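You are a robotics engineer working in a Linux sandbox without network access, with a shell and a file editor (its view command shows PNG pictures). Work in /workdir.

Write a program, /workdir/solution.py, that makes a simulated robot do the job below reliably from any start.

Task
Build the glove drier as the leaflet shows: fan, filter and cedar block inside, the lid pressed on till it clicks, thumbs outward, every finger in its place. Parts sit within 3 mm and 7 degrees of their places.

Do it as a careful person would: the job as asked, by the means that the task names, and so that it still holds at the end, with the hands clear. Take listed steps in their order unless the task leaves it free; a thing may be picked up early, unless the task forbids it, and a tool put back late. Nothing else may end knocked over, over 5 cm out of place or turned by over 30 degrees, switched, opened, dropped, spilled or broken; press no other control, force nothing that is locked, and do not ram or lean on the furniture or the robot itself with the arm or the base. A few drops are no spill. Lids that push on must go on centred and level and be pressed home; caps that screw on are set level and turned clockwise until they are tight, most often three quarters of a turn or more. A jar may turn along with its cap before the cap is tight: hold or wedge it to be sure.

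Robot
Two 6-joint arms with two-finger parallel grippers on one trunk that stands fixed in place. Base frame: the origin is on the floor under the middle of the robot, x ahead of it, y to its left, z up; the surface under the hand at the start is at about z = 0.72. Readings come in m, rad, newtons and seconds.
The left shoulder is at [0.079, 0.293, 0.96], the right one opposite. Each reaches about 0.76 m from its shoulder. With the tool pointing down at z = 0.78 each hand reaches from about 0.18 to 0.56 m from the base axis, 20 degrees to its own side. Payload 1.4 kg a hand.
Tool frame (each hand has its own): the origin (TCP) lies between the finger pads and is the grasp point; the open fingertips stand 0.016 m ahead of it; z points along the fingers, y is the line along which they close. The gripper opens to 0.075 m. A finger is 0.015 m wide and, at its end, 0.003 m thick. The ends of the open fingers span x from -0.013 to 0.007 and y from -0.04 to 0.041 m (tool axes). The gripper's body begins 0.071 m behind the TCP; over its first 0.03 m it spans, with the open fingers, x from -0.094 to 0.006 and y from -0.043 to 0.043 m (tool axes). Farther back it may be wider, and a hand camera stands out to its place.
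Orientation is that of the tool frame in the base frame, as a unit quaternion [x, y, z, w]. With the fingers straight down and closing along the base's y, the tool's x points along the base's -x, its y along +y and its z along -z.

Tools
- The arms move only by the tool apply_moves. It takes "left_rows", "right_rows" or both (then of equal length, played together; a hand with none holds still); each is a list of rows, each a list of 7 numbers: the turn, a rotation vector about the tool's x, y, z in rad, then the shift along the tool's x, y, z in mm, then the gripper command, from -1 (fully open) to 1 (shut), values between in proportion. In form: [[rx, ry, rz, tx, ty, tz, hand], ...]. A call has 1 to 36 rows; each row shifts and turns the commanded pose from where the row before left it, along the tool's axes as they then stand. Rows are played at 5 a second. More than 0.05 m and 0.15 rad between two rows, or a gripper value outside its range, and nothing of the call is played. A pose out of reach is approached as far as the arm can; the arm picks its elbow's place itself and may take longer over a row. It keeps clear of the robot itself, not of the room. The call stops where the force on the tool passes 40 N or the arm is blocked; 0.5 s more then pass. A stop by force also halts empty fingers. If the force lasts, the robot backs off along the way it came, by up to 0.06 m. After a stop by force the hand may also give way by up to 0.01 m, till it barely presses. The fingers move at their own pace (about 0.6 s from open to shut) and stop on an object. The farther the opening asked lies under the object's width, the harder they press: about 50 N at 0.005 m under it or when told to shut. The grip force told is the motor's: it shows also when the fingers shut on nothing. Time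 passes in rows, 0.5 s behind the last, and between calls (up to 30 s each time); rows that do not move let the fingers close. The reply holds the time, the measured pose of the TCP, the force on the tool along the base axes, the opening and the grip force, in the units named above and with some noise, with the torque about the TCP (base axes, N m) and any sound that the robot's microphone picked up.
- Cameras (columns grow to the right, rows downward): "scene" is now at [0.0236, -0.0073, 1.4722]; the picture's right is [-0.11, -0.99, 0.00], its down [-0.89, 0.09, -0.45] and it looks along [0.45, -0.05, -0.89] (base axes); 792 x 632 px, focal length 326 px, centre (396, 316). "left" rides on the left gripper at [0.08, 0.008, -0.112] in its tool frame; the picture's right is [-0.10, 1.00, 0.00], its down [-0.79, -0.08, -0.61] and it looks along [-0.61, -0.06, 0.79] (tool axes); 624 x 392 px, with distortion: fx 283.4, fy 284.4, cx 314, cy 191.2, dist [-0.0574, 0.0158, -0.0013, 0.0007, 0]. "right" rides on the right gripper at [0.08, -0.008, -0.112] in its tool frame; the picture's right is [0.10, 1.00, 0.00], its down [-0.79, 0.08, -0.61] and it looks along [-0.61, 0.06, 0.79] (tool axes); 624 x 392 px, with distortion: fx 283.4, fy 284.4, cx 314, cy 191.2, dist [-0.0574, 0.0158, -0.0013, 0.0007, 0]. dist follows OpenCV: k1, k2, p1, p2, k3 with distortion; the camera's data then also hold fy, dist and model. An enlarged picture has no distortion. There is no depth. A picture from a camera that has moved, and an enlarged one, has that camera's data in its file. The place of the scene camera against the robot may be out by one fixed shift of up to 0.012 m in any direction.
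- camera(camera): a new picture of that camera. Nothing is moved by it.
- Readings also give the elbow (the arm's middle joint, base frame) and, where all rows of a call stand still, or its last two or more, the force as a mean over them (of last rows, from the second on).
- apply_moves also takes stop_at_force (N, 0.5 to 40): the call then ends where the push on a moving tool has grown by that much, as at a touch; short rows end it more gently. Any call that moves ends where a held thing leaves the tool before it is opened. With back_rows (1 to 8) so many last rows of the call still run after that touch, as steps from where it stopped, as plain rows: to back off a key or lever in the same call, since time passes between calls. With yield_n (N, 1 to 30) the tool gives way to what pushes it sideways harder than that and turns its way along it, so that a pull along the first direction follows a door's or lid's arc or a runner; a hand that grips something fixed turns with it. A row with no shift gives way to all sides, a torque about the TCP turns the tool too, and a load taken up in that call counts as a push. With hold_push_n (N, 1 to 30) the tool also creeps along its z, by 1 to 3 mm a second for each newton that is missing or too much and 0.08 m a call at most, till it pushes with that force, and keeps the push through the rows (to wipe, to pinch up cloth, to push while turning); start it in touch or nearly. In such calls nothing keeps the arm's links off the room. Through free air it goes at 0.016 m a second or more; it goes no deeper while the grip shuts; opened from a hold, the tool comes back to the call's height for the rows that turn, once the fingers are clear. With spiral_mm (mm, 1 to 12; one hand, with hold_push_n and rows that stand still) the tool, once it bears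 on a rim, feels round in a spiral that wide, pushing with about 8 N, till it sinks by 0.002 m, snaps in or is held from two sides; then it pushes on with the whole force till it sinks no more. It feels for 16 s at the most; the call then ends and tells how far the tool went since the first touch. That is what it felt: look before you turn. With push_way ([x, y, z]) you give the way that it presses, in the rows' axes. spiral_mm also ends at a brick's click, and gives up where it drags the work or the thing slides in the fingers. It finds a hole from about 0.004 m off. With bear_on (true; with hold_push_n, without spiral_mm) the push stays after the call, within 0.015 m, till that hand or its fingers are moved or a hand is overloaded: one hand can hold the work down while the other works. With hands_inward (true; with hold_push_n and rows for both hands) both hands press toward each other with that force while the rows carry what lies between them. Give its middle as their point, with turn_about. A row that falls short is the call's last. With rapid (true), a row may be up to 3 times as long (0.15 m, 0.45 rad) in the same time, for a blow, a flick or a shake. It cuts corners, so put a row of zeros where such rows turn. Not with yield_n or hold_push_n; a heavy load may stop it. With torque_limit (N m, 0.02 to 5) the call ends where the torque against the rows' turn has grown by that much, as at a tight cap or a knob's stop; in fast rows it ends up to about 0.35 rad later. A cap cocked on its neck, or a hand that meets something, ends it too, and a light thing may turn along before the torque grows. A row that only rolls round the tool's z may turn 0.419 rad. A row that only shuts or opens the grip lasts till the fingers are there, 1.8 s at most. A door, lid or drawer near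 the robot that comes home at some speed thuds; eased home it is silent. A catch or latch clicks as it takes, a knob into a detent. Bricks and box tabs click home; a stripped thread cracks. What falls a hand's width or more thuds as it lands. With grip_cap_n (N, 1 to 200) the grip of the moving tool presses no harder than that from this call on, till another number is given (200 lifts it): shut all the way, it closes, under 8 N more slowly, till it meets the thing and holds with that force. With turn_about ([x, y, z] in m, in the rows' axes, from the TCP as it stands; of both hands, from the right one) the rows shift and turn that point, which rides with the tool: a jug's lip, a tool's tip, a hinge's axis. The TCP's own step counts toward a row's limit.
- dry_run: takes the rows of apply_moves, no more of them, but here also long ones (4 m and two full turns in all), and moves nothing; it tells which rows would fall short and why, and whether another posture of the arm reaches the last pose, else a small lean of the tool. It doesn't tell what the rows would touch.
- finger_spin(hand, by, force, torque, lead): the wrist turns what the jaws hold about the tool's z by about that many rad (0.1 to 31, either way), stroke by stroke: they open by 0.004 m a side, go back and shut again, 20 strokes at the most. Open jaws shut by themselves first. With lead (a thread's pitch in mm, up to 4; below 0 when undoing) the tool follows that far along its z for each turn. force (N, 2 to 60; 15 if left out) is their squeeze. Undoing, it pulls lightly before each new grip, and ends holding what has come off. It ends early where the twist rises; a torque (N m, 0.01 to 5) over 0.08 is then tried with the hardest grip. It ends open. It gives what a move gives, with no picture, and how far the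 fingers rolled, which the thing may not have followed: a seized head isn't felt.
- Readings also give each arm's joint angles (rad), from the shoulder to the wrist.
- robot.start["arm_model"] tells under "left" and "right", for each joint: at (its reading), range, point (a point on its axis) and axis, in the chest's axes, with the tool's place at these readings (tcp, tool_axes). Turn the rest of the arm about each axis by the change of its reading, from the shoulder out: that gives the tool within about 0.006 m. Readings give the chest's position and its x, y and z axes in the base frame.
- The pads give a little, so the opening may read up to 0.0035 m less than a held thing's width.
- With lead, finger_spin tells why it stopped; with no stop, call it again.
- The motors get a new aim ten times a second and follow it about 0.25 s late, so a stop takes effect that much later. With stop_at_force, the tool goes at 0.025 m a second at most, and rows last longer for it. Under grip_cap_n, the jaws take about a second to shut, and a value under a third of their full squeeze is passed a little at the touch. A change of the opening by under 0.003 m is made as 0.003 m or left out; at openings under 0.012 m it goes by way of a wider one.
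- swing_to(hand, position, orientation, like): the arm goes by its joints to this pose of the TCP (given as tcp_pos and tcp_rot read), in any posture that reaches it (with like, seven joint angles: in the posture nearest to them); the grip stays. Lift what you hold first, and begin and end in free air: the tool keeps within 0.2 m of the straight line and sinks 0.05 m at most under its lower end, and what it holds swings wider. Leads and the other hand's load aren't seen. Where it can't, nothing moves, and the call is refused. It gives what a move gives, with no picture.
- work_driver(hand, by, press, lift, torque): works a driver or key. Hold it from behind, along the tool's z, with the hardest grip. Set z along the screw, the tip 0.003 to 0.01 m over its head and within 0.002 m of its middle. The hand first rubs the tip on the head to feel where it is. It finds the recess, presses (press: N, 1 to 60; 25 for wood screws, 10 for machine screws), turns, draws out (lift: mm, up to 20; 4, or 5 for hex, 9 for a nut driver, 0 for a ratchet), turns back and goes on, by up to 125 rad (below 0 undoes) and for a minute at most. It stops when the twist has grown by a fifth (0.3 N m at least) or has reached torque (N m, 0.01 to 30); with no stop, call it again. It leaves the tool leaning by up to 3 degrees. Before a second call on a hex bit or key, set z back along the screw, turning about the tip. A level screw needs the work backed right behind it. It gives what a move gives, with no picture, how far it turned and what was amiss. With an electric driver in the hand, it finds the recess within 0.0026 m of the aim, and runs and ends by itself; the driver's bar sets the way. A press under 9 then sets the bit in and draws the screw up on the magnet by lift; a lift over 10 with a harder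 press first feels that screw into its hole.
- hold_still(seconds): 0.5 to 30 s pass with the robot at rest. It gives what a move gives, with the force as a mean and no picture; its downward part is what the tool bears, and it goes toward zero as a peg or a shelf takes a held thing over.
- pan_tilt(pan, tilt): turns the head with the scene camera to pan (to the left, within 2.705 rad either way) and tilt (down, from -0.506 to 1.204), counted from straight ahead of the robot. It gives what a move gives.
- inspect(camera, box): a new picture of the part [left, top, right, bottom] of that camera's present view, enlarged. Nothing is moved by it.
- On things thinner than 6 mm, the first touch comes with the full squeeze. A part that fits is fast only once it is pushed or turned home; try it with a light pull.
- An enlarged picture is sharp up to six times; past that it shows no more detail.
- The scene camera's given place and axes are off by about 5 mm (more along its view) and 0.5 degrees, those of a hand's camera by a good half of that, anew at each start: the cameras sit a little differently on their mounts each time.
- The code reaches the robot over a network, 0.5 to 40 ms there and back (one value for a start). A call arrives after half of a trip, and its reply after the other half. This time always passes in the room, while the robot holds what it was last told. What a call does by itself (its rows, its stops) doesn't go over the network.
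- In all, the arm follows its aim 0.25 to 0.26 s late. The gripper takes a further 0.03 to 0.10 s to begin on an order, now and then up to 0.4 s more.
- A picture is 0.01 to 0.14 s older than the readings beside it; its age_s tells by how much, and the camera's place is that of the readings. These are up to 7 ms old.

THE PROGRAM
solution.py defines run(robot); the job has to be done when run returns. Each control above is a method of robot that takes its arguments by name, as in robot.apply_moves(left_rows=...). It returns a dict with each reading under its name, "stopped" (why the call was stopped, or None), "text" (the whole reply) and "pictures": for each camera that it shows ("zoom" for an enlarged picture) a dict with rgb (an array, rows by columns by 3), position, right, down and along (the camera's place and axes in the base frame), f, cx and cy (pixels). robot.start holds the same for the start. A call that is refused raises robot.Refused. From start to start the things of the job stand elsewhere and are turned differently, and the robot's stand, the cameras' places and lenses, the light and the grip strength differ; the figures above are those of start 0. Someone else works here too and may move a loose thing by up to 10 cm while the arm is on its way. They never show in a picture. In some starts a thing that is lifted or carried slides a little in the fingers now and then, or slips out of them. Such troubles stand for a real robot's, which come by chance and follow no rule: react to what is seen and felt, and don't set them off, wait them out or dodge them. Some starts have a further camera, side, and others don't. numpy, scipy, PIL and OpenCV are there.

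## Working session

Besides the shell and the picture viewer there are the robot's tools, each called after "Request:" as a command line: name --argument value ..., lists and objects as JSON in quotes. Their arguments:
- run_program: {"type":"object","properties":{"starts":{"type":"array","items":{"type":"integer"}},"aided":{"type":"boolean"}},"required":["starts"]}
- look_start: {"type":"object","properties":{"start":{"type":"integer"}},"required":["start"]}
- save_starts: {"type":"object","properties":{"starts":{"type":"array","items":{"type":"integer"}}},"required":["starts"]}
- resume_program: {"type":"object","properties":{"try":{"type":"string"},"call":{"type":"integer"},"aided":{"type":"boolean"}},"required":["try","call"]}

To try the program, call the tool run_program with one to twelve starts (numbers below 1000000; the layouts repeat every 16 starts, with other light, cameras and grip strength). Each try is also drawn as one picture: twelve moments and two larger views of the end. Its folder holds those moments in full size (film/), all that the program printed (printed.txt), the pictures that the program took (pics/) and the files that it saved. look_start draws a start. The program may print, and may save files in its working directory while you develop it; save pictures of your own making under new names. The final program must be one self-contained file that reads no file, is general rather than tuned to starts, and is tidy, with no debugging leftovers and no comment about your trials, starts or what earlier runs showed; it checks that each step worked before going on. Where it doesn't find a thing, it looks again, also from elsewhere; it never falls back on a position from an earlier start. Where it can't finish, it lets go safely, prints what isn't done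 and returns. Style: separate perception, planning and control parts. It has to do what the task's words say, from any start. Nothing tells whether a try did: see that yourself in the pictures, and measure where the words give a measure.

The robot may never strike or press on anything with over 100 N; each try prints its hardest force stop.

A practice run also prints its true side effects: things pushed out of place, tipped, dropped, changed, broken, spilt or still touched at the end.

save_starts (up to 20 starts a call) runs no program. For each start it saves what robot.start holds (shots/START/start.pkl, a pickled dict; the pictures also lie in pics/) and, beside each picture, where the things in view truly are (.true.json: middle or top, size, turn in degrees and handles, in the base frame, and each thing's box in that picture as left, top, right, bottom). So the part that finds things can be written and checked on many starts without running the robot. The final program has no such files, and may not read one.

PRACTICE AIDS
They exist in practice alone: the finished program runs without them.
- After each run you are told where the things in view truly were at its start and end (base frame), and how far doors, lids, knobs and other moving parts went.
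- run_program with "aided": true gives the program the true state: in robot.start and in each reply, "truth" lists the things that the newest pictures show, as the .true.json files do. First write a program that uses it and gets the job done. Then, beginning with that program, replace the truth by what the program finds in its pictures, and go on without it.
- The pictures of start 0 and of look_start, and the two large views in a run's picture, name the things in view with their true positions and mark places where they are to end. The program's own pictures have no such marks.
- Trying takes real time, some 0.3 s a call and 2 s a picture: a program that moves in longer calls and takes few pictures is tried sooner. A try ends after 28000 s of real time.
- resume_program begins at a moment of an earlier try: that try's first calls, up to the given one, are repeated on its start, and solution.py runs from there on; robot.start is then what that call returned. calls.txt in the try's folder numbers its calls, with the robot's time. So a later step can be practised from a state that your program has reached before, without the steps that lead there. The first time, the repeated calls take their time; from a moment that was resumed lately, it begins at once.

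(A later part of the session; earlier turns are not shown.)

```bash
cd /workdir; cat src/h3_job.py; cat src/b_models.py
```

```text
# ======================================================================================
# The job: the leaflet, step by step
# ======================================================================================

class Builder:
    MOST_SETBACKS, MOST_GOES = 12, 30

    def __init__(self, robot):
        self.foundation, self.steps = leaflet_steps()
        self.place = Workplace(robot, [seat.kind for seat in [self.foundation] + self.steps])
        self.world, self.arms = self.place.world, self.place.arms
        self.errands, self.rescues, self.setbacks = 9, [plan_shove, plan_pinch], []
        self.mishaps = (Trouble, robot.Refused, ValueError, LookupError, cv2.error)   # an odd picture may upset a computation

    def left_to_do(self):
        return [seat for seat in self.steps if seat.part is None]

    def open_seats(self):
        return [seat for seat in self.left_to_do() if seat.holder.part]

    def loose_parts(self):
        return [part for part in self.world.parts if not part.hangs_from(self.foundation.part)]

    def attempt(self, task, action, *arguments):
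        """Tells whether an action went well. If not, the hands are freed; too many setbacks at one task end the job."""
        if self.setbacks.count(task) >= self.MOST_SETBACKS:
            raise Trouble(f"too many setbacks ({task})")
        try:
            action(*arguments)
        except self.mishaps as trouble:
            note(f"{task}: {trouble}")
            self.setbacks.append(task)
            self.free_hands()
            return False
        return True

    def build(self):
        while self.foundation.part is None:
            if self.attempt("getting ready", self.place.get_ready):
                self.foundation.part = self.world.all_of(BASE)[0]
        self.carry_on()

    def carry_on(self):
        """Take stock and work on the leaflet's next open step, till none is left."""
        goes = []
        while True:
            if not self.attempt("taking stock", self.take_stock):
                continue
            if not self.left_to_do():
                return
            seat = self.left_to_do()[0]
            goes.append(seat)
            if goes.count(seat) > self.MOST_GOES:
                raise Trouble(f"the {seat.name} couldn't be fitted")
            self.attempt(seat.name, self.work_on, seat)

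    def take_stock(self):
        """Check that everything, fitted or loose, is still where it was, and find again what isn't."""
        holders = [seat for seat in dict.fromkeys(step.holder for step in self.steps) if seat.part]
        gone = self.place.survey(holders, self.open_seats())
        for part in gone:
            note(f"the {part.name} isn't where it was")
        for seat in self.steps:
            if seat.part in gone:
                seat.part = None
        self.place.find_missing(self.open_seats())
        while self.refill():
            self.place.find_missing(self.open_seats())
        self.place.stand_by()

    def refill(self):
        """Count a part as fitted that is found to sit right in a seat into which it was pressed; tells whether there is one."""
        for seat, part in itertools.product(self.open_seats(), self.loose_parts()):
            if (seat.clicked if seat.kind is LID else seat.presses) and seat.holds(part) and not part.doubtful:
                seat.fill(part)
                return True
        return False

    def choose(self, seat):
        """The loose part that is best moved next on the way to filling a seat, and the leg that moves it."""
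        errand = self.errands > 0 and self.fetch_early()
        self.errands -= bool(errand)
        errand = errand or self.clear_drier(seat.kind)
        if errand:
            return errand
        parts = [part for part in self.loose_parts() if part.kind is seat.kind]
        if not parts:
            self.place.search_anew()
            raise Trouble("it can't be found")
        parts.sort(key=lambda part: -part.middle[1] - seat.guides(part))
        cost, chosen, leg = np.inf, None, None
        for grasps, part in itertools.product((seat.kind.grasps, seat.kind.all_grasps), parts):
            if cost > (REGRASP_TOLL + 3 if grasps is seat.kind.grasps else 3 * REGRASP_TOLL):
                its_cost, its_leg = Planner(self.world, part, self.arms, grasps).transfer(seat)
                if its_cost < cost:
                    cost, chosen, leg = its_cost, part, its_leg
        choice = (chosen, leg) if leg else self.make_room(parts[:1]) or self.rescue(parts)
        if not choice:
            raise Trouble(f"no hand can get at the {parts[0].name}")
        return choice

    def aside(self, part, shun):
        """A leg that takes a part to a handier place on the mat, away from the parts to `shun`."""
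        seat = min((seat for seat in self.steps if seat.kind is part.kind), key=lambda seat: seat.part is not None)
        return Planner(self.world, part, self.arms, part.kind.all_grasps).transfer(seat, shun)[1]

    def hardship(self, part, ghosts=()):
        """The cost of the easiest way to take a part up."""
        start = Planner(self.world, part, self.arms, part.kind.all_grasps, ghosts=ghosts).start()
        return start.best.min() if start.best_visit() else np.inf

    def fetch_early(self):
        """A leg toward getting out now what lies behind the drier, or will be hard to get at once that has grown."""
        ghosts = [Frame(seat.T, None, seat.kind.shape) for seat in self.left_to_do()]
        base, inside = self.foundation.part, [seat.kind for seat in self.steps[:4]]
        for part in self.loose_parts():
            begun = any(seat.guides(part) for seat in self.open_seats())
            if part.middle[0] > base.middle[0] and part.kind not in inside and not begun:
                behind = part.middle[0] > base.middle[0] + base.shape.high[0] and abs(part.middle - base.middle)[1] < .17
                now, later = self.hardship(part), self.hardship(part, ghosts)
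                leg = (behind or later > max(now + 2, 4.5)) and self.aside(part, [base])
                errand = (part, leg) if leg else behind and later > 8 and (self.make_room([part]) or self.rescue([part]))
                if errand:
                    return errand
        return None

    def clear_drier(self, due):
        """The topmost part that lies loose in or on the drier though another kind is due, and a leg that takes it away."""
        base = self.foundation.part
        for part in sorted(self.loose_parts(), key=lambda part: -part.middle[2]):
            if part.kind is not due and (np.abs(carry(inv(base.T), part.middle)[:2]) < base.shape.high[:2]).all():
                leg = self.aside(part, [base])
                if leg:
                    return part, leg
        return None

    def make_room(self, blocked):
        """A part that stands in the way of the last of the `blocked` ones, and a leg that takes it aside, if any."""
        part = blocked[-1]
        movable = [other for other in self.loose_parts() if other not in blocked and not other.kind.large
                   and norm(other.middle - part.middle) < .19 + other.shape.reach]
        visit = Planner(self.world, part, self.arms, part.kind.all_grasps, movable).start().best_visit()
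        if not visit or not visit.blockers or len(blocked) > 3:
            return None
        for other in visit.blockers:
            leg = self.aside(other, blocked)
            if leg:
                return other, leg
        return self.make_room(blocked + visit.blockers[:1])

    def rescue(self, parts):
        """One of the parts that none of their own grasps will move, and a leg that moves it anyhow. The means take turns."""
        for plan, part in itertools.product(self.rescues, parts):
            leg = plan(self.world, part, self.arms)
            if leg:
                self.rescues.sort(key=lambda means: means is plan)
                return part, leg
        return None

    def work_on(self, seat):
        """Take a part to a seat, or to a place from which it can be taken there."""
        part, (visit, stop, next_visit) = self.choose(seat)
        arm = visit.arm
        attempted = part.T @ visit.symmetry @ visit.grasp.T @ visit.skew
        try:
            if not visit.grasp.width:
                return shove(self.place, part, visit, stop, next_visit)
            take_hold(self.place, part, visit)
            if visit.grasp.rough:
                lift(self.place, arm)
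                abandon(self.place, arm)
                return arm.back_away()
            if seat.guides(part) and (seat.presses < len(part.kind.forces) or part.kind is LID):
                visit.symmetry = seat.symmetry_of(part)
                return fitting(self.place, visit, seat).finish()
            lift(self.place, arm)
            see_load(self.place, arm)
            placing = self.approach(next_visit, seat if stop is None else None, stop)
            attempted = placing.tool_at(0)
            placing.finish()
        except Trouble:
            arm.failures.append(attempted)
            raise

    def approach(self, visit, seat, stop):
        """Bring the held part over its seat or its stop; where it slides in the fingers, plan anew."""
        arm, part = visit.arm, visit.arm.held
        for _ in range(4):
            if strayed(part, visit.grasp):
                stop, visit = Planner(self.world, part, [arm], [arm.grasp()]).release(seat)
            placing = fitting(self.place, visit, seat) if stop is None else Placing(self.place, visit, stop)
            placing.approach()
            if not strayed(part, visit.grasp):
                return placing
        raise Trouble(f"the {part.name} keeps sliding in the fingers")

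    def free_hands(self):
        """After trouble: set down what is still held, in a rougher way each time that fails, and back away."""
        for arm in self.arms:
            for set_down in (self.set_down, abandon, abandon, Workplace.forget_load):
                try:
                    if arm.held:
                        arm.set_grip(0, arm.held.kind.squeeze)
                        (set_down if arm.width > 3 * MM else Workplace.forget_load)(self.place, arm)
                    arm.back_away()
                    break
                except self.mishaps as trouble:
                    note(f"freeing the {arm.name} hand: {trouble}")

    def set_down(self, place, arm):
        """Leave the held part in a seat that it is well into, or else stand it on the mat."""
        part = arm.held
        seats = [seat for seat in self.open_seats() if seat.kind is part.kind]
        if any(seat.misfit(part)[0] < 6 * MM and seat.misfit(part)[1] < .6 * part.kind.sinks for seat in seats):
            return let_go(Visit(arm, None, arm.grasp(), OPEN, 0))
        lift(place, arm)
        see_load(place, arm)
        stop, visit = Planner(self.world, part, [arm], [arm.grasp()]).release()
        self.approach(visit, None, stop).finish()


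def run(robot):
    builder = Builder(robot)
    try:
        builder.build()
    except builder.mishaps as trouble:
        note(f"giving up: {trouble}")
        builder.free_hands()
    left = builder.left_to_do()
    note("not done: " + ", ".join(seat.name for seat in left) if left else "the glove drier is built")
# ======================================================================================
# Models: the parts, their surroundings and the gripper (sizes in mm)
# ======================================================================================

WHITE, GREY, BLACK = (228, 228, 226), (175, 175, 178), (46, 46, 48)
WOOD, FELT = (192, 164, 117), (75, 99, 80)
MAT_THICKNESS = 9 * MM
OPEN = 75 * MM


def peg(radius, low, high, at=(0, 0)):
    return lathe([(radius, low), (radius, high - 1), (radius - 1, high)], at, 16)


def spigot(x, y, low, high, at=(0, 0)):
    return np.r_[box(x, y, (low, high - 1.2)), box(x - 1.2, y - 1.2, (high - 1.2, high))] + (*at, 0)


def mat_shape():
    solids = [Solid(box((-230.3, 110), 440.3, (-9, -.1)), WOOD), Solid(box((-226.2, 105.8), 436.2, (-1, 0)), FELT)]
    for side in (1, -1):
        solids += [Solid(peg(4, 0, 10, (55, side * y)), WOOD) for y in range(195, 400, 50)]
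        solids.append(Solid(spigot(8.6, 14.6, 0, 12.2, (-45, side * 300)), WOOD))
    solids += [Solid(box((-165, -125), (y - 3, y + 3), (0, 8.2)), WOOD) for y in (-362.4, -378)]
    return Shape(solids, 3 * MM)


def base_shape():
    solids = [Solid(box(51, 136, (0, 8)), WHITE, traced=False), Solid(lathe([(19, 8), (19, 12.2)], sides=32), BLACK),
              Solid(peg(2.6, 12.2, 34.3), (120, 120, 120))]
    for s in (1, -1):
        solids += [Solid(box((s * 50.8, s * 55), 140, (0, 46)), WHITE, .6),
                   Solid(box(55, (s * 135.8, s * 140), (0, 46)), WHITE, .6),
                   Solid(box(18.5, (88 + s * 25.6, 88 + s * 28.5), (8, 16)), WHITE)]
        for t in (1, -1):
            solids += [Solid(box((t * 15.6, t * 18.5), (88 + s * 12.2, 88 + s * 25.6), (8, 16)), WHITE),
                       Solid(box((t * 43, t * 50.8), (-80 + s * 4.3, -80 + s * 8.5), (8, 35.3)), WHITE)]
    return Shape(solids, 2 * MM)


def lid_shape():
    solids = [Solid(box(55, 140, (0, 4)), GREY, .6), Solid(box(50.5, 135.5, (-7, 0)), GREY, traced=False),
              Solid(lathe([(14, 4), (14, 22.4), (12.2, 24.2)], sides=32), WHITE)]
    for y in (72, -72):
        solids += [Solid(spigot(9, 15, 4, 22, (0, y)), (150, 150, 153)),
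                   Solid(box(4.9, (y - 10.9, y + 10.9), (21, 22.05)), BLACK, paint=True)]
    return Shape(solids, 2 * MM)


def wrist_shape():
    return Shape([Solid(box(15, 22, (0, 40.2)), BLACK, 4.7), Solid(spigot(9, 15, 40.2, 58), (66, 66, 68))])


def palm_shape():
    foot = box(14, 21.8, (0, 5.4))
    solids = [Solid(np.r_[foot, box(14, 48, (31, 61))], WHITE, .6),
              Solid(np.r_[foot, box(14, (21.8, 75.2), (29.7, 37))], WHITE, .6),
              Solid(peg(4.4, 37, 54, (0, 64.2)), WHITE)]
    return Shape(solids + [Solid(peg(4.4, 61, 78, (0, y)), WHITE) for y in (-36, -12, 12, 36)])


def filter_shape():
    mesh = [Solid(box(46.9, (s * 3, s * 4.05), (3.6, 26.4)), (205, 205, 208), paint=True) for s in (1, -1)]
    return Shape([Solid(box(50.5, 4, (0, 30)), (45, 125, 200), .5)] + mesh)


def fan_shape():
    return Shape([Solid(lathe([(28, 0), (28, 24)], sides=48), BLACK),
                  Solid(lathe([(22, 23), (22, 24.05)], sides=32), (22, 22, 22), paint=True)])


def tube_shape(radius, height, colour):
    dome = [(radius * np.cos(a), height - radius * (1 - np.sin(a))) for a in np.radians([0, 18, 36, 54, 72, 86])]
    rings = [Solid(lathe([(radius + .05, z - .5), (radius + .05, z + .5)]), (25, 25, 25), paint=True)
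             for z in np.arange(25, height - radius, 9)]
    socket = Solid(lathe([(4.75, -.05), (4.75, 1)]), np.multiply(colour, .35), paint=True)
    return Shape([Solid(lathe([(radius, 0)] + dome), colour), socket] + rings)


def finger_shape(side):
    """A finger in the tool's axes, with its pad at y = 0."""
    def cut(z, back, front, inner, outer):
        return box((back, front), (side * inner, side * outer), (z, z))

    tip, waist, root = cut(15.4, -5.7, 6.5, 0, 2.8), cut(-12, -29, 7.4, .8, 7.1), cut(-54, -62, 8.8, 2.7, 23)
    heel = np.r_[root, cut(-66, -90, 8, 2.7, 24), cut(-49, -90, -62, 2.7, 22), cut(-38, -60, -50, 2.7, 17)]
    return Shape([Solid(np.r_[tip, waist], BLACK), Solid(np.r_[waist, root], BLACK), Solid(heel, BLACK, traced=False)], MM)


def block(x, y, z, colour=BLACK):
    """A box that only hides things or stands in the way."""
    return Shape([Solid(box(x, y, z), colour, traced=False)])


FINGERS = [finger_shape(1), finger_shape(-1)]
GRIPPER = Shape([Solid(points, BLACK, traced=False) for points in (
    box((-94, 8), 45, (-92, -66)), lathe([(31, -170), (31, -92)], (-44, 0), 12), box((-96, -70), 20, (-122, -92)))])
CAMERA_MOUNT = Shape([Solid(np.r_[box((66, 104), 24, (-136, -98)), box((-20, 0), 14, (-135, -110))], BLACK, traced=False)])
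CAMERA = Shape([Solid(points, BLACK, traced=False) for points in (
    box(13, 13, (-26, -1)), np.r_[box(6, 5, 5) + (0, 0, -13), box(6, 5, 5) + (0, 83, 51)])])
LIMBS = {1: block(45, 45, (0, 300)), 2: block((-45, 285), 45, (-20, 105)), 3: block(42, 42, (-110, 30))}
PLATE = Shape([Solid(box((-300, 154), 407, (885, 893)), (70, 70, 70))])
TRUNK = Shape([Solid(box((-300, 157), 412, (865, 897)), BLACK, traced=False),
               Solid(box((-300, 140), 407, (0, 850)), BLACK, traced=False)])


class Grasp:
    """Where the tool stands in a part's axes, how wide the part is there and what speaks against it.

    A `rough` one leaves it open how the part comes to sit in the fingers.
    """

    def __init__(self, T, width, cost, rough=False):
        self.T, self.width, self.cost, self.rough = T, width, cost, rough


FINGERTIP = box((-5.7, 6.5), 0, (15.4, 15.4))


def grasps_across(axis, width, spots, angles, cost=0., down=-Z, bite=None):
    """Grasps that close along `axis` on the spots, coming in at the given angles from the direction `down`.

    With `bite`, the fingers take hold by their very tips, which go only so far past the spot in that direction.
    """
    grasps = []
    for spot, angle, sign in itertools.product(spots, angles, (1, -1)):
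        y, z = axis * sign, rot(axis * angle * DEG) @ down
        R, tcp = np.c_[np.cross(y, z), y, z], np.array(spot, float)
        if bite is not None:
            tcp -= z * 10
            tcp += down * (bite - ((tcp - spot + FINGERTIP @ R.T) @ down).max())
        grasps.append(Grasp(pose(R, tcp * MM), width * MM, cost))
    return grasps


def grasps_on_corners(axis, width, middle, corners, cost, bite):
    """Fingertip grasps from all round the corners of a box's section, which are given from its middle."""
    return [grasp for corner in corners
            for grasp in grasps_across(axis, width, [np.add(middle, corner)], leans(55, 5), cost, -unit(np.sign(corner)), bite)]


def leans(most, step=7.5):
    return np.arange(-most, most + 1, step)


class Kind:
    """A sort of part.

    `order` turns about its z leave it as it was. It can rest with any of `ups` pointing upward.
    Its `makeshifts` are further grasps for when it is lying down or hard to get at.
    Over the last `sinks` mm it is guided into its seat, where it is pushed with the first of the `forces` that will do.
    """

    def __init__(self, name, shape, hue, order, ups, grasps=(), makeshifts=(), sinks=0, forces=(5, 10), squeeze=200):
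        self.name, self.shape, self.hue, self.ups = name, shape, hue, ups
        self.grasps, self.all_grasps = grasps, [*grasps, *makeshifts]
        self.sinks, self.forces, self.push, self.squeeze = sinks * MM, forces, forces[0], squeeze
        self.round, self.large = order > 4, shape.reach > .1
        self.symmetries = np.array([turn(Z, 2 * np.pi * k / order) for k in range(order)])
        self.dark_spots = [Shape([Solid(solid.corners / MM, BLACK, traced=False)])
                           for solid in shape.solids if hue == "white" and solid.colour.max() < 90]

    def off_rest(self, up):
        """The angle between a direction in the part's axes and the nearest that is upward when it rests."""
        if self.round:
            up = np.array([norm(up[:2]), 0, up[2]])
        return min(angle_between(up, sign * rest) for rest in self.ups for sign in (1, -1))

    def resting(self, up, yaw, place):
        """The pose with `up` upward, in which the part's middle is over `place` and it rests at that height."""
        R = rot(Z * yaw) @ aligning(up, Z)
        low = (self.shape.corners @ R.T)[:, 2].min()
        return pose(R, np.r_[place[:2] - (R @ self.shape.centre)[:2], place[2] - low])


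def tube_kind(name, radius, height, hue, colour):
    grasps = [grasp for depth, cost in ((radius + 10, 0), (radius + 5, .4))
              for grasp in grasps_across(Y, 2 * radius, [(0, 0, height - depth)], np.arange(0, 91, 7.5), cost)]
    lying = grasps_across(Y, 2 * radius, [(0, 0, height - radius - 9)], leans(60), .5, -X, radius - 2)
    lying += grasps_across(Y, 2 * radius, [(0, 0, height / 2), (0, 0, 12)], leans(60, 15), 1.5, -X, radius - 2)
    return Kind(name, tube_shape(radius, height, colour), hue, 24, [Z, X], grasps, lying, 17, (0, 2, 6))


BASE = Kind("base", base_shape(), "white", 1, [Z])
CEDAR = Kind("cedar block", Shape([Solid(box(15, 25, (0, 24)), (180, 88, 55), 1.2)]), "rust", 2, [Z, X, Y],
             grasps_across(X, 30, [(0, 0, 20)], leans(67.5)) + grasps_across(Y, 50, [(0, 0, 25.5)], leans(67.5), .3),
             grasps_across(X, 30, [(0, 0, 24)], leans(60), 2, bite=10) + grasps_across(Y, 50, [(0, 0, 24)], leans(60), 2, bite=9)
             + grasps_on_corners(X, 30, 12 * Z, [(0, 25, 12), (0, 25, -12)], 3, 15)
             + grasps_on_corners(Y, 50, 12 * Z, [(15, 0, 12), (15, 0, -12)], 3, 15)
             + grasps_on_corners(Z, 24, 12 * Z, [(15, 25, 0), (15, -25, 0)], 3, 15),
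             8)
FILTER = Kind("filter", filter_shape(), "blue", 2, [Z, Y, X],
              grasps_across(Y, 8, [(0, 0, 26)], leans(60)),
              grasps_across(Y, 8, [(22, 0, 30), (40, 0, 30)], leans(60), 4, bite=14)
              + grasps_across(Y, 8, [(50, 0, 15)], leans(45, 15), 4, -X, 20)
              + grasps_across(Z, 30, [(x, 0, 15) for x in (-30, 0, 30)], leans(52.5), 2, -Y, 2.8),
              38)
FAN = Kind("fan", fan_shape(), "black", 24, [Z, X],
           grasps_across(Y, 56, [(0, 0, 20)], np.arange(0, 68, 7.5)),
           grasps_across(Y, 56, [(0, 0, 24)], np.arange(0, 61, 5), 1.5, bite=10)
           + grasps_across(Y, 56, [(0, 0, 4)], np.arange(0, 68, 7.5), .5, Z)
           + grasps_across(Y, 56, [(0, 0, 0)], np.arange(0, 61, 5), 1.5, Z, 10)
           + grasps_across(Y, 56, [(0, 0, 12)], leans(30, 15), 2, -X, 7)
           + grasps_across(Z, 24, [(28, 0, 12)], leans(45, 15), 2, -X, 14),
           22, squeeze=25)
LID = Kind("lid", lid_shape(), "white", 2, [Z],
           [grasp for k in range(12) for grasp in grasps_across(rot(Z * k * 15 * DEG) @ Y, 28, [(0, 0, 22.5)], leans(30))],
           (), 6, (30,))
WRIST_TUBE = Kind("wrist tube", wrist_shape(), "black", 2, [Z, X, Y],
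                  grasps_across(X, 30, [(0, 0, 32)], leans(67.5)) + grasps_across(Y, 44, [(0, 0, 32)], leans(67.5), .1),
                  grasps_across(X, 18, [(0, 0, 58)], leans(60), 2, bite=13)
                  + grasps_across(Y, 30, [(0, 0, 58)], leans(60), 2, bite=13)
                  + grasps_across(Y, 44, [(0, 0, 26)], leans(60, 15), 1, -X, 7)
                  + grasps_across(X, 30, [(0, 0, 26)], leans(60, 15), 1, -Y, 5),
                  18, (8, 16, 27))
PALM = Kind("palm", palm_shape(), "white", 1, [Z, X, -X],
            grasps_across(X, 28, [(0, 0, 53)], leans(67.5)),
            grasps_across(X, 28, [(0, -30, 61), (0, 30, 61)], leans(60), 3, bite=20)
            + grasps_across(Y, 32.8, [(0, 0, 78)], leans(45), 2, bite=13)
            + [grasp for up in (X, -X)
               for grasp in grasps_across(Y, 32.8, [(0, 0, 71)], leans(60), 2, -up, 8)
               + grasps_across(Y, 32.8, [(0, 0, 75)], leans(45, 5), 4, -up, 4.5)
               + grasps_across(Z, 61, [30.5 * Z + 14 * up], leans(45), 3, -up, 10.5)],
            18, (8, 16, 27))
THUMB = tube_kind("thumb", 9, 48, "rust", (235, 120, 40))
LITTLE = tube_kind("little finger", 7.5, 50, "yellow", (232, 200, 50))
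MEDIUM = tube_kind("medium finger", 8, 64, "teal", (35, 160, 160))
LONG = tube_kind("long finger", 8, 75, "purple", (125, 70, 175))
TUBES = THUMB, LITTLE, MEDIUM, LONG


class Part(Frame):
    """A thing of some kind. One found in pictures has a `merit` from 0 to 1, the height of the `floor` that it
    was taken to stand level on, if any, and as `rivals` other poses that the pictures suggest.
    Its `origin` is where it lay flat before it was taken up."""

    def __init__(self, kind, T):
        super().__init__(T, None, kind.shape, kind.name)
        self.kind, self.doubtful = kind, False
        self.merit, self.floor, self.rivals, self.origin = 0., None, [], None

    def skin(self):
        return carry(self.T, self.shape.skin(max(3 * MM, self.shape.reach / 15)))

    def turned_over(self, axis):
        """The pose after half a turn about one of its own axes through its middle."""
        return self.T @ shift(*self.shape.centre) @ turn(axis, np.pi) @ shift(*-self.shape.centre)

    def keep_spin(self, before):
        """Take back a round part's turn about its own axis since it stood at `before`: no picture tells it."""
        if self.kind.round:
            self.local = pose(aligning(before[:3, 2], self.local[:3, 2]) @ before[:3, :3], self.local[:3, 3])


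class Seat:
    """A place in the drier for one part of a kind, given in the axes of the part that holds it."""

    def __init__(self, name, kind, holder=None, at=(0, 0, 0), yaw=0):
        self.name, self.kind, self.holder = name, kind, holder
        self.local = pose(rot(Z * yaw), np.array(at) * MM)
        self.part, self.presses, self.clicked = None, 0, False

    @property
    def T(self):
        return (self.holder.part or self.holder).T @ self.local

    @property
    def ideal(self):
        """Where the seat would be if the parts between it and the base had no play."""
        return self.holder.ideal @ self.local if self.holder else self.part.T

    @property
    def base(self):
        return self.holder.base if self.holder else self.part

    def symmetry_of(self, part):
        """The turn of the seat that brings it nearest to how a part stands."""
        return max(self.kind.symmetries, key=lambda S: np.trace(inv(self.T @ S) @ part.T))

    def misfit(self, part):
        """How far a part is beside the seat, how far above it, and by what angle it is off."""
        D = inv(self.T @ self.symmetry_of(part)) @ part.T
        return norm(D[:2, 3]), D[2, 3], angle_between(D[:3, 2], Z) if self.kind.round else norm(rotvec(D[:3, :3]))

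    def guides(self, part):
        """Whether a part is far enough in to need no more than a push."""
        aside, gap, angle = self.misfit(part)
        return part.kind is self.kind and aside < 2.5 * MM and angle < 5 * DEG and -4.5 * MM < gap < self.kind.sinks * .6

    def holds(self, part):
        """Whether a part sits right in it."""
        aside, gap, angle = self.misfit(part)
        return part.kind is self.kind and aside < 2 * MM and angle < 4 * DEG and -4.5 * MM < gap < 1.9 * MM

    def fill(self, part):
        part.hang_from(self.holder.part)
        part.T, part.doubtful, self.part = blend(self.T, part.T @ inv(self.symmetry_of(part)), .3), False, part


def leaflet_steps():
    """The base's seat, and the other seats in the leaflet's order; a hand's fingers go in shortest first."""
    base = Seat("base", BASE)
    lid = Seat("lid", LID, base, (0, 0, 47))
    steps = [Seat("cedar block", CEDAR, base, (0, 88, 8)), Seat("filter", FILTER, base, (0, -80, 8)),
             Seat("fan", FAN, base, (0, 0, 12.2)), lid]
    wrists = {"left": Seat("left wrist tube", WRIST_TUBE, lid, (0, 72, 4)),
              "right": Seat("right wrist tube", WRIST_TUBE, lid, (0, -72, 4), np.pi)}
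    palms = {side: Seat(f"{side} palm", PALM, wrist, (0, 0, 40.2)) for side, wrist in wrists.items()}
    fingers = [("thumb", THUMB, 64.2, 38.5), ("little finger", LITTLE, -36, 61.6), ("ring finger", MEDIUM, -12, 61.6),
               ("index finger", MEDIUM, 36, 61.6), ("middle finger", LONG, 12, 61.6)]
    steps += [*wrists.values(), *palms.values()]
    steps += [Seat(f"{side} {name}", kind, palm, (0, y, z)) for side, palm in palms.items() for name, kind, y, z in fingers]
    return base, steps
```

```bash
cd /workdir; cat src/h2_handling.py; cat src/h1_workplace.py
```

```text
# ======================================================================================
# The job: taking parts up and putting them in their places
# ======================================================================================

def strayed(part, grasp):
    """Whether a held part sits in the fingers so differently from a grasp that plans for it no longer hold."""
    off = twist(grasp.T, inv(part.local))
    return norm(off[:3]) > 3.5 * MM or norm(off[3:]) > 6 * DEG


def check_hold(arm):
    if arm.width < 3 * MM:
        raise Trouble(f"the {arm.held.name} has left the fingers")


def reach_for(place, part, visit):
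    """Bring the open fingers to a part, after making sure from close by where it is; gives the tool's wanted pose."""
    arm, grasp, world = visit.arm, visit.grasp, place.world
    part.T = part.T @ visit.symmetry
    planned, arm.opening = part.T, visit.opening

    def tool_at(distance):
        return backed_off(part.T @ grasp.T @ visit.skew, visit.way, distance)

    def see(**leeway):
        before = part.T
        share, count = look(world, arm, corners_of(part), [world.loose_prior(part, **leeway)], place.head)[part]
        if share < (.25 if part.kind in TUBES else .4) or count < 12:
            part.T, part.doubtful = before, True
            raise Trouble(f"the {part.name} isn't seen where it was")
        if norm(twist(planned, part.T) / np.repeat([8 * MM, 12 * DEG], 3)) > 1:
            raise Trouble(f"the {part.name} stands otherwise than was thought")

    place.travel(arm, arm.posture_for(tool_at(visit.STAND_OFF)))
    see()
    arm.glide(tool_at(28 * MM))
    arm.settle(tool_at(28 * MM), np.zeros(3), 2 * MM, 2 * DEG, height=5 * MM, tries=3)
    see(place=1 * MM, angle=1.5 * DEG)
    arm.glide(tool_at(1 * MM), 6 * MM)
    arm.settle(tool_at(0), np.zeros(3), 1.2 * MM, 1.2 * DEG)
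    miss = twist(tool_at(0), arm.tool.T)
    if norm(miss[:3]) > 6 * MM:
        raise Trouble(f"the hand stays {norm(miss[:3]) / MM:.0f} mm short of the {part.name}")
    return tool_at(0)


def take_hold(place, part, visit):
    arm, grasp, wanted = visit.arm, visit.grasp, reach_for(place, part, visit)
    arm.set_grip(0, part.kind.squeeze)
    if not (4 * MM < arm.width if grasp.rough else -4.5 * MM < arm.width - grasp.width < 2.5 * MM):
        width, part.doubtful = arm.width, True
        arm.set_grip(visit.opening)
        raise Trouble(f"the fingers shut to {width / MM:.0f} mm on the {part.name}")
    off = twist(wanted, arm.tool.T) * [1, 0, 1, 0, 1, 0]
    part.origin, part.doubtful = part.T if place.world.lies_flat(part) else part.origin, False
    part.parent, part.local, arm.held, arm.heard = arm.tool, inv(twisted(grasp.T, off)), part, ""


def shove(place, part, visit, T, last_visit):
    """Push a part along to about the pose T; it has to be looked for afterwards."""
    arm = visit.arm
    reach_for(place, part, visit)
    part.T, part.doubtful = T, True
    arm.glide(T @ visit.grasp.T, 2.5 * MM, False)
    arm.glide(backed_off(arm.tool.T, last_visit.way, last_visit.STAND_OFF), 6 * MM)


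def lift(place, arm):
    """Raise the held part till it is clear of what stands round it."""
    tools = np.array([moved(arm.tool.T, height * MM * Z) for height in (25, 45, 65)])
    q = arm.model.readings(tools)
    gaps = place.obstacles(arm).arm_gaps(arm, np.nan_to_num(q), arm.width, 5 * MM, arm.load())
    arm.glide(tools[np.where(joint_room(q) > 0, gaps, -1).argmax()], 6 * MM)
    check_hold(arm)


def see_load(place, arm, loose=1.):
    """See how the held part sits in the fingers."""
    check_hold(arm)
    look(place.world, arm, corners_of(arm.held), [in_hand_prior(arm, loose)], place.head)


def abandon(place, arm):
    """Let go of the held part just above a free spot of the mat, without tilting it if that can be."""
    points, spots = np.r_[arm.load(), hand_at(arm.width + 15 * MM)], free_spots(place.world, arm.held)
    middle, hover = carry(arm.held.local, arm.held.shape.centre), 20 * MM
    others = Obstacles([part for part in place.world.parts if part is not arm.held])
    for attitude in (arm.tool.T[:3, :3], DOWNWARD) if spots else ():
        turned = [rot(Z * yaw) @ attitude for yaw in np.arange(0, 360, 20) * DEG]
        height = 3 * MM - (points @ attitude[2]).min()
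        tools = np.array([pose(R, spot - R @ middle * [1, 1, 0] + height * Z) for spot in spots for R in turned])
        q = arm.model.readings(np.array([tools, backed_off(tools, 1, hover)]))
        gaps = np.minimum(*[obstacles.arm_gaps(arm, postures, OPEN, 15 * MM, arm.load())
                            for obstacles, postures in zip((others, place.obstacles(arm)), np.nan_to_num(q))])
        costs = posture_costs(arm, q, .5) + (1 - gaps / (15 * MM)) * 5
        if costs.min() < 4:
            place.travel(arm, q[1, costs.argmin()])
            arm.glide(tools[costs.argmin()], 3 * MM, False)
            return place.forget_load(arm)
    raise Trouble("there is no room on the mat")


def let_go(visit):
    arm = visit.arm
    arm.held.hang_from(None)
    arm.held = None
    arm.set_grip(min(visit.opening, visit.grasp.width + 10 * MM))
    arm.glide(backed_off(arm.tool.T, visit.way, visit.STAND_OFF), 6 * MM)


class Placing:
    """Setting a held part down at the pose T on the mat."""

    def __init__(self, place, visit, T):
        self.place, self.visit, self.arm, self.part, self._T = place, visit, visit.arm, visit.arm.held, T
        self.kind, self.hover = self.part.kind, 20 * MM

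    @property
    def T(self):
        return self._T

    def tool_at(self, gap, yaw=0.):
        """The tool's pose when the part is that far above its place, and turned by that much."""
        T = pose(rot(Z * yaw) @ self.T[:3, :3], self.T[:3, 3] + gap * Z)
        return T @ self.visit.symmetry @ inv(self.part.local)

    def see(self, loose):
        see_load(self.place, self.arm, loose)

    def approach(self):
        self.place.travel(self.arm, self.arm.posture_for(self.tool_at(self.hover)))
        self.see(1.)

    def finish(self):
        arm, part = self.arm, self.part
        arm.glide(self.tool_at(5 * MM), 4 * MM)
        arm.settle(self.tool_at(3 * MM), part.local[:3, 3], 3 * MM, .8 * DEG)
        arm.glide(self.tool_at(-1.5 * MM), 2 * MM, False)
        let_go(self.visit)
        self.place.world.put_down(part, part.middle + Z)
        look(self.place.world, arm, corners_of(part), [self.place.world.loose_prior(part)], self.place.head)


class Fitting(Placing):
    """Putting a held part into its seat and pressing it home."""

    def __init__(self, place, visit, seat):
        super().__init__(place, visit, None)
        self.seat, self.hover, self.misses = seat, self.kind.sinks + 15 * MM, 0

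    @property
    def T(self):
        return self.seat.T

    @property
    def gap(self):
        return self.seat.misfit(self.part)[1]

    def see(self, loose):
        """Look at the part and at what it goes onto; the latter has to be where it is thought to be."""
        check_hold(self.arm)
        priors = [in_hand_prior(self.arm, loose)] + drier_priors(self.seat.holder)
        focus = np.vstack([corners_of(self.part), carry(self.T, box(.02, .02, (-.005, .02)))])
        found = look(self.place.world, self.arm, focus, priors, self.place.head)
        shares, counts = np.array([found[part] for part in found if part.hangs_from(self.seat.base)]).T
        if shares @ counts < .4 * counts.sum():
            raise Trouble("the drier isn't seen where it was")

    def line_up(self, yaw=0.):
        """Stand just above the seat's mouth, so that lowering leads into it."""
        arm, mouth, point = self.arm, self.kind.sinks, self.part.local[:3, 3]
        arm.glide(self.tool_at(mouth + 7 * MM, yaw), 3 * MM)
        arm.settle(self.tool_at(mouth, yaw), point, 1 * MM, .8 * DEG, 6 * MM, 3 * MM, 5)
        self.see(.4)
        arm.settle(self.tool_at(mouth, yaw), point, .8 * MM, .8 * DEG, 6 * MM, 3 * MM, 8)

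    def enter(self):
        """Lower the part through the seat's mouth, feeling for that if it bears on the rim; tells whether it is in.

        Feeling about on the very top of a peg may tip the palm, so a finger that stands there is first aimed anew.
        """
        arm, mouth = self.arm, self.kind.sinks
        self.line_up()
        arm.lower(self.gap - mouth + 3 * MM)
        arm.lower(4 * MM)
        may_feel = self.kind.push or self.misses or self.gap < mouth - .4 * MM
        if may_feel and self.gap > mouth - 3.5 * MM and self.seat.misfit(self.part)[0] < 3 * MM:
            arm.push(-Z, np.clip(self.kind.push, 2, 10), 3, spiral_mm=4 if self.kind.push else 3)
        self.see(.6)
        aside, gap, angle = self.seat.misfit(self.part)
        return aside < 3.5 * MM and gap < mouth - 2.5 * MM and angle < 7 * DEG

    def press(self):
        """Push the part home, the harder the more often that has been tried; one that slides on freely is just centred."""
        force, tool = self.kind.forces[min(self.seat.presses, len(self.kind.forces) - 1)], self.tool_at(min(self.gap, 1 * MM))
        self.seat.presses += 1
        self.arm.glide(tool, 3 * MM, False)
        if force:
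            self.push(force)
        else:
            self.arm.settle(tool, self.part.local[:3, 3], .8 * MM, 1.5 * DEG, height=3 * MM, tries=4)

    def push(self, force):
        if force > 10:
            self.arm.bear(-Z * force, self.T[:3, 3])
        self.arm.push(-Z, force, 10)

    def finish(self):
        while not (self.seat.guides(self.part) or self.enter()):
            self.misses += 1
            self.arm.glide(moved(self.arm.tool.T, (self.hover - self.gap) * Z), 4 * MM)
            self.see(2.)
            if strayed(self.part, self.visit.grasp):
                raise Trouble(f"the {self.seat.name} has shifted in the fingers")
            if self.misses == 4:
                raise Trouble(f"the {self.seat.name} doesn't enter its seat")
        self.press()
        self.part.T = self.T @ shift(0, 0, max(self.gap, 0)) @ self.visit.symmetry
        let_go(self.visit)
        self.check()
        self.seat.fill(self.part)

    def check(self):
        """With the hand clear, make sure that the part sits in its seat; if it isn't seen there, find out how it stands.

        It may have stayed as it was let go, or have dropped the rest of the way.
        """
        part, seat, best = self.part, self.seat, 0
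        part.T = left = part.T @ inv(self.visit.symmetry)
        part.hang_from(seat.holder.part)
        for start, leeway, swing, least in ((left, .3, .4, .55), (seat.T, .3, .4, .55), (left, 3, 2, .4)):
            before, part.T = part.local, start
            priors = [Prior(part, np.array([leeway, leeway, 2]) * MM, swing * DEG, pivot=np.zeros(3))]
            share, _ = look(self.place.world, self.arm, corners_of(part), priors + drier_priors(seat.holder), self.place.head)[part]
            if share < best - .03:
                part.local = before
            best = max(share, best)
            if best > least and seat.holds(part):
                return
        part.hang_from(None)
        part.doubtful = best < .5
        raise Trouble(f"the {seat.name} doesn't sit right")


class Closing(Fitting):
    """The lid has to be heard to click. While it hovers, its shadow makes the base's edges misleading."""

    def see(self, loose):
        check_hold(self.arm)
        priors = [in_hand_prior(self.arm, loose)]
        look(self.place.world, self.arm, corners_of(self.part), priors, self.place.head, self.seat.base)

    def push(self, force):
        for _ in range(3):
            super().push(force)
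            if self.clicked():
                break

    def clicked(self):
        self.seat.clicked |= "snap" in self.arm.heard or "click" in self.arm.heard
        return self.seat.clicked

    def check(self):
        super().check()
        if not self.clicked() and (self.gap > .7 * MM or self.seat.presses < 3):
            self.part.hang_from(None)
            raise Trouble("the lid hasn't clicked")


class Slotting(Fitting):
    """The filter has next to no play, neither between the base's walls nor between the ribs further down."""

    RIBS = 27.3 * MM

    def enter(self):
        """Go in between the walls askew, turn straight so that they centre the filter, and rock it into the slots."""
        arm, point, mouth = self.arm, self.part.local[:3, 3], self.kind.sinks
        askew = max((26 * DEG, -26 * DEG), key=lambda yaw: joint_room(arm.model.readings(self.tool_at(self.hover, yaw))))
        self.line_up(askew)
        arm.lower(self.gap - mouth + 3 * MM)
        for yaw in (askew, askew * .4):
            arm.glide(self.tool_at(self.RIBS + 5.5 * MM, yaw), 3 * MM)
            arm.settle(self.tool_at(self.RIBS + 5.5 * MM, yaw), point, 1 * MM, .8 * DEG, height=1 * MM)
        arm.glide(self.tool_at(self.RIBS + 5.5 * MM), 3 * MM, False)
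        self.see(.6)
        if self.gap > mouth - MM:   # an end rests on a wall
            return False
        arm.settle(self.tool_at(self.RIBS), point, 1 * MM, .6 * DEG, 3.5 * MM, 1.5 * MM, 4)
        arm.lower(self.gap - self.RIBS + 1 * MM)
        for swing in np.array([2, -3, 3, -4, 4, -3]) * DEG:
            arm.rock(Z, point, swing, yaw_of(self.tool_at(0) @ inv(arm.tool.T)))
            arm.lower(1.5 * MM, 1)
            self.see(1.)
            _, gap, angle = self.seat.misfit(self.part)
            if gap + angle * self.part.shape.high[0] < self.RIBS - 2.3 * MM and angle < 4 * DEG:
                return True
        return False


def fitting(place, visit, seat):
    return {LID: Closing, FILTER: Slotting}.get(seat.kind, Fitting)(place, visit, seat)
# ======================================================================================
# The job: keeping track of things
# ======================================================================================

class Workplace:
    """The robot's arms and head with what they know of the table, where parts of the given kinds are to be found."""

    def __init__(self, robot, kinds):
        self.kinds, self.world, self.head = kinds, World(), Head(robot)
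        self.arms = [Arm(robot, name) for name in SIDES]
        self.overview, self.complete, self.looks, self.spots, self.chances = None, None, [], None, None
        self.vanished = []   # parts that weren't seen where they were; till they are found, their places are kept clear of

    def obstacles(self, arm):
        others = [body for other in self.arms if other is not arm for body in other.hand() + other.limbs]
        return Obstacles(self.world.in_the_way(but=arm.held) + others + self.vanished)

    def travel(self, arm, q):
        """Take one arm to a posture, with the other out of its way."""
        self.park(but=arm)
        arm.travel(q, self.obstacles(arm))

    def park(self, but=None):
        for arm in self.arms:
            if arm is not but and not arm.parked:
                arm.travel(arm.rest, self.obstacles(arm))

    def stand_by(self):
        """Park the arms with their commands known, which is what the robot's dry runs start from."""
        self.park()
        for arm in self.arms:
            arm.take_up_command()

    def missing(self):
        kinds = list(self.kinds)
        for part in self.world.parts:
            kinds.remove(part.kind)
        return kinds

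    def forget_load(self, arm):
        """Open a hand whose part has to be looked for anew."""
        self.world.parts.remove(arm.held)
        self.search_anew([arm.held])
        arm.held = None
        arm.set_grip(min(arm.width + 15 * MM, OPEN))

    def _new_overview(self, view):
        return Survey(self.world, view, [body for arm in self.arms for body in arm.hand() + arm.limbs], None, self.complete)

    def get_ready(self):
        """Clear the view, find the mat and the parts, and get to know the arms."""
        for arm in self.arms:
            arm.follow(timed(arm, [arm.q, arm.rest]))
        self._first_overview()
        self.overview.find(self.missing())
        self.overview.outline_clutter()
        for arm in self.arms:
            self._calibrate(arm)
        self.search_anew()
        self._clear_doubts()
        self.overview.outline_clutter()

    def _first_overview(self):
        """Turn the head one way after another till it makes out the mat, the base and the lid."""
        for pan, tilt in Head.POSES:
            self.head.turn(pan, tilt)
            view, self.world.parts, self.world.clutter = self.head.mosaic(), [], []
            try:
                locate_mat(self.world, view)
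            except Trouble as trouble:
                note(trouble)
                continue
            self.overview = self._new_overview(view)
            self.overview.outline_clutter()
            self.overview.find([BASE, LID])
            if len(self.world.parts) == 2:
                return
        raise Trouble("the drier's base and lid can't be found")

    def _calibrate(self, arm):
        """Learn where the camera sits on the gripper, and how the arm differs from its readings."""
        postures = [arm.model.readings(pose(rot(-Y * lean) @ rot(Z * yaw * arm.side) @ DOWNWARD,
                                            carry(self.world.mat.T, (x, y * arm.side, z))))
                    for x, y, z, yaw, lean in [(-.1, .08, .17, -.3, .1), (-.04, .1, .19, -.5, .6),
                                               (-.09, .28, .15, 1., .1), (-.08, .2, .15, -1.3, .15)]]
        for k, q in enumerate(q for q in postures if joint_room(q) > .03):
            self.travel(arm, q)
            if k == 0:
                views = [(arm.picture(), arm.width)]
                arm.set_grip(25 * MM)
                views.append((arm.picture(carry(arm.tool.T, box(.02, .03, (-.04, .02)))), arm.width))
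                locate_eye(arm, views)
                arm.set_grip(OPEN)
            look(self.world, arm)

    def survey(self, holders, open_seats):
        """Look over the table again; gives the parts that aren't where they were, which are forgotten.

        The `holders` are the filled seats whose parts carry others, the base's first.
        """
        self.park()
        base, earlier, self.overview = holders[0].part, self.overview, self._new_overview(self.head.mosaic())
        if LID in self.missing():   # it may hide much of the rest
            self.find_missing(open_seats)
        self.overview.relocate(base, holders)
        gone = [part for part in self.world.parts if part is not base and not self.overview.confirms(part, earlier)]
        self.vanished = [part for part in self.world.parts if any(part.hangs_from(other) for other in gone)]
        self.world.parts = [part for part in self.world.parts if part not in self.vanished]
        if gone:
            self.search_anew(self.vanished)
        return self.vanished

    def search_anew(self, lost=()):
        """Forget where missing parts have been looked for; they are likeliest near where the `lost` ones were last."""
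        self.spots = self.world.table_spots()
        self.chances = 1 + sum((5 * np.exp(-(norm((self.spots - part.middle)[:, :2]) / .11) ** 2) for part in lost),
                               np.zeros(len(self.spots)))

    def find_missing(self, open_seats):
        known = list(self.world.parts)
        self._find(self.overview, open_seats, least=.2)
        for part in self.world.parts:
            part.doubtful |= part not in known
        self._clear_doubts(open_seats)
        self.vanished = []
        if not self.missing():
            self.complete, self.overview.stands = self.overview, [part.copy() for part in self.world.parts]

    def _find(self, survey, open_seats, **options):
        for seat in open_seats:
            if seat.kind in self.missing() and not any(norm(part.T[:3, 3] - seat.T[:3, 3]) < .015 for part in self.world.parts):
                survey.find_in(seat)
        survey.find(self.missing(), **options)

    def _look_closer(self, spot, open_seats, suspects):
        """Look for what is missing about a spot, through a hand's camera and from a new side; gives that survey.

        The `suspects` are doubtful parts there, which are forgotten unless they are found again.
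        """
        earlier = [self.overview] + [survey for there, survey in self.looks if norm(there - spot) < .04]
        eyes = np.array([survey.eye for survey in earlier])
        arm, q = plan_view(self.world, self.arms, spot, eyes, self.vanished, *suspects[:1])
        self.travel(arm, q)
        look(self.world, arm)
        round_suspects = [part.middle + box(*[part.shape.reach] * 3) for part in suspects]
        view = arm.picture(np.vstack([spot + box(.06, .06, .025)] + round_suspects))
        view.frame = arm.eye.copy()
        self.world.parts = [part for part in self.world.parts if part not in suspects]
        survey = Survey(self.world, view, arm.hand(), earlier[-1])
        self.looks.append((spot, survey))
        self._find(survey, open_seats, hints=suspects)
        return survey

    def _likeliest_spot(self):
        """Where to look next for what is missing, if anywhere: the more often a spot was seen, the less it promises."""
        promise = self.overview.promise(self.spots, self.missing()) * self.chances
        nearness = np.exp(-(norm(self.spots[:, None] - self.spots) / .04) ** 2)
        return self.spots[(nearness @ promise * promise ** .5).argmax()] if promise.max() > 1.7 else None

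    def _clear_doubts(self, open_seats=()):
        """Look closer at doubtful parts, and then, while any is missing, at the likeliest places first."""
        checked, self.looks = [], []
        while True:
            doubtful = [part for part in self.world.parts if part.doubtful
                        and sum(norm(part.middle - spot) < .03 for spot in checked) < 2]
            spot = doubtful[0].middle if doubtful else self._likeliest_spot() if self.missing() else None
            if spot is None:
                return
            checked.append(spot)
            suspects = [part for part in doubtful if part.kind.hue == doubtful[0].kind.hue and norm(part.middle - spot) < .09]
            distance = norm((self.spots - spot)[:, :2])
            seen = distance < .035
            try:
                seen |= self._look_closer(spot, open_seats, suspects).sees(self.spots) & (distance < .07)
            except Trouble as trouble:
                note(f"no closer look: {trouble}")
            self.chances[seen & (not doubtful)] *= .08
            if sum(norm(spot - other) < .03 for other in checked) > 1:
                for part in set(self.world.parts) - set(suspects):
                    part.doubtful &= part.merit < .4 or part in shifted(suspects, [part])
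```

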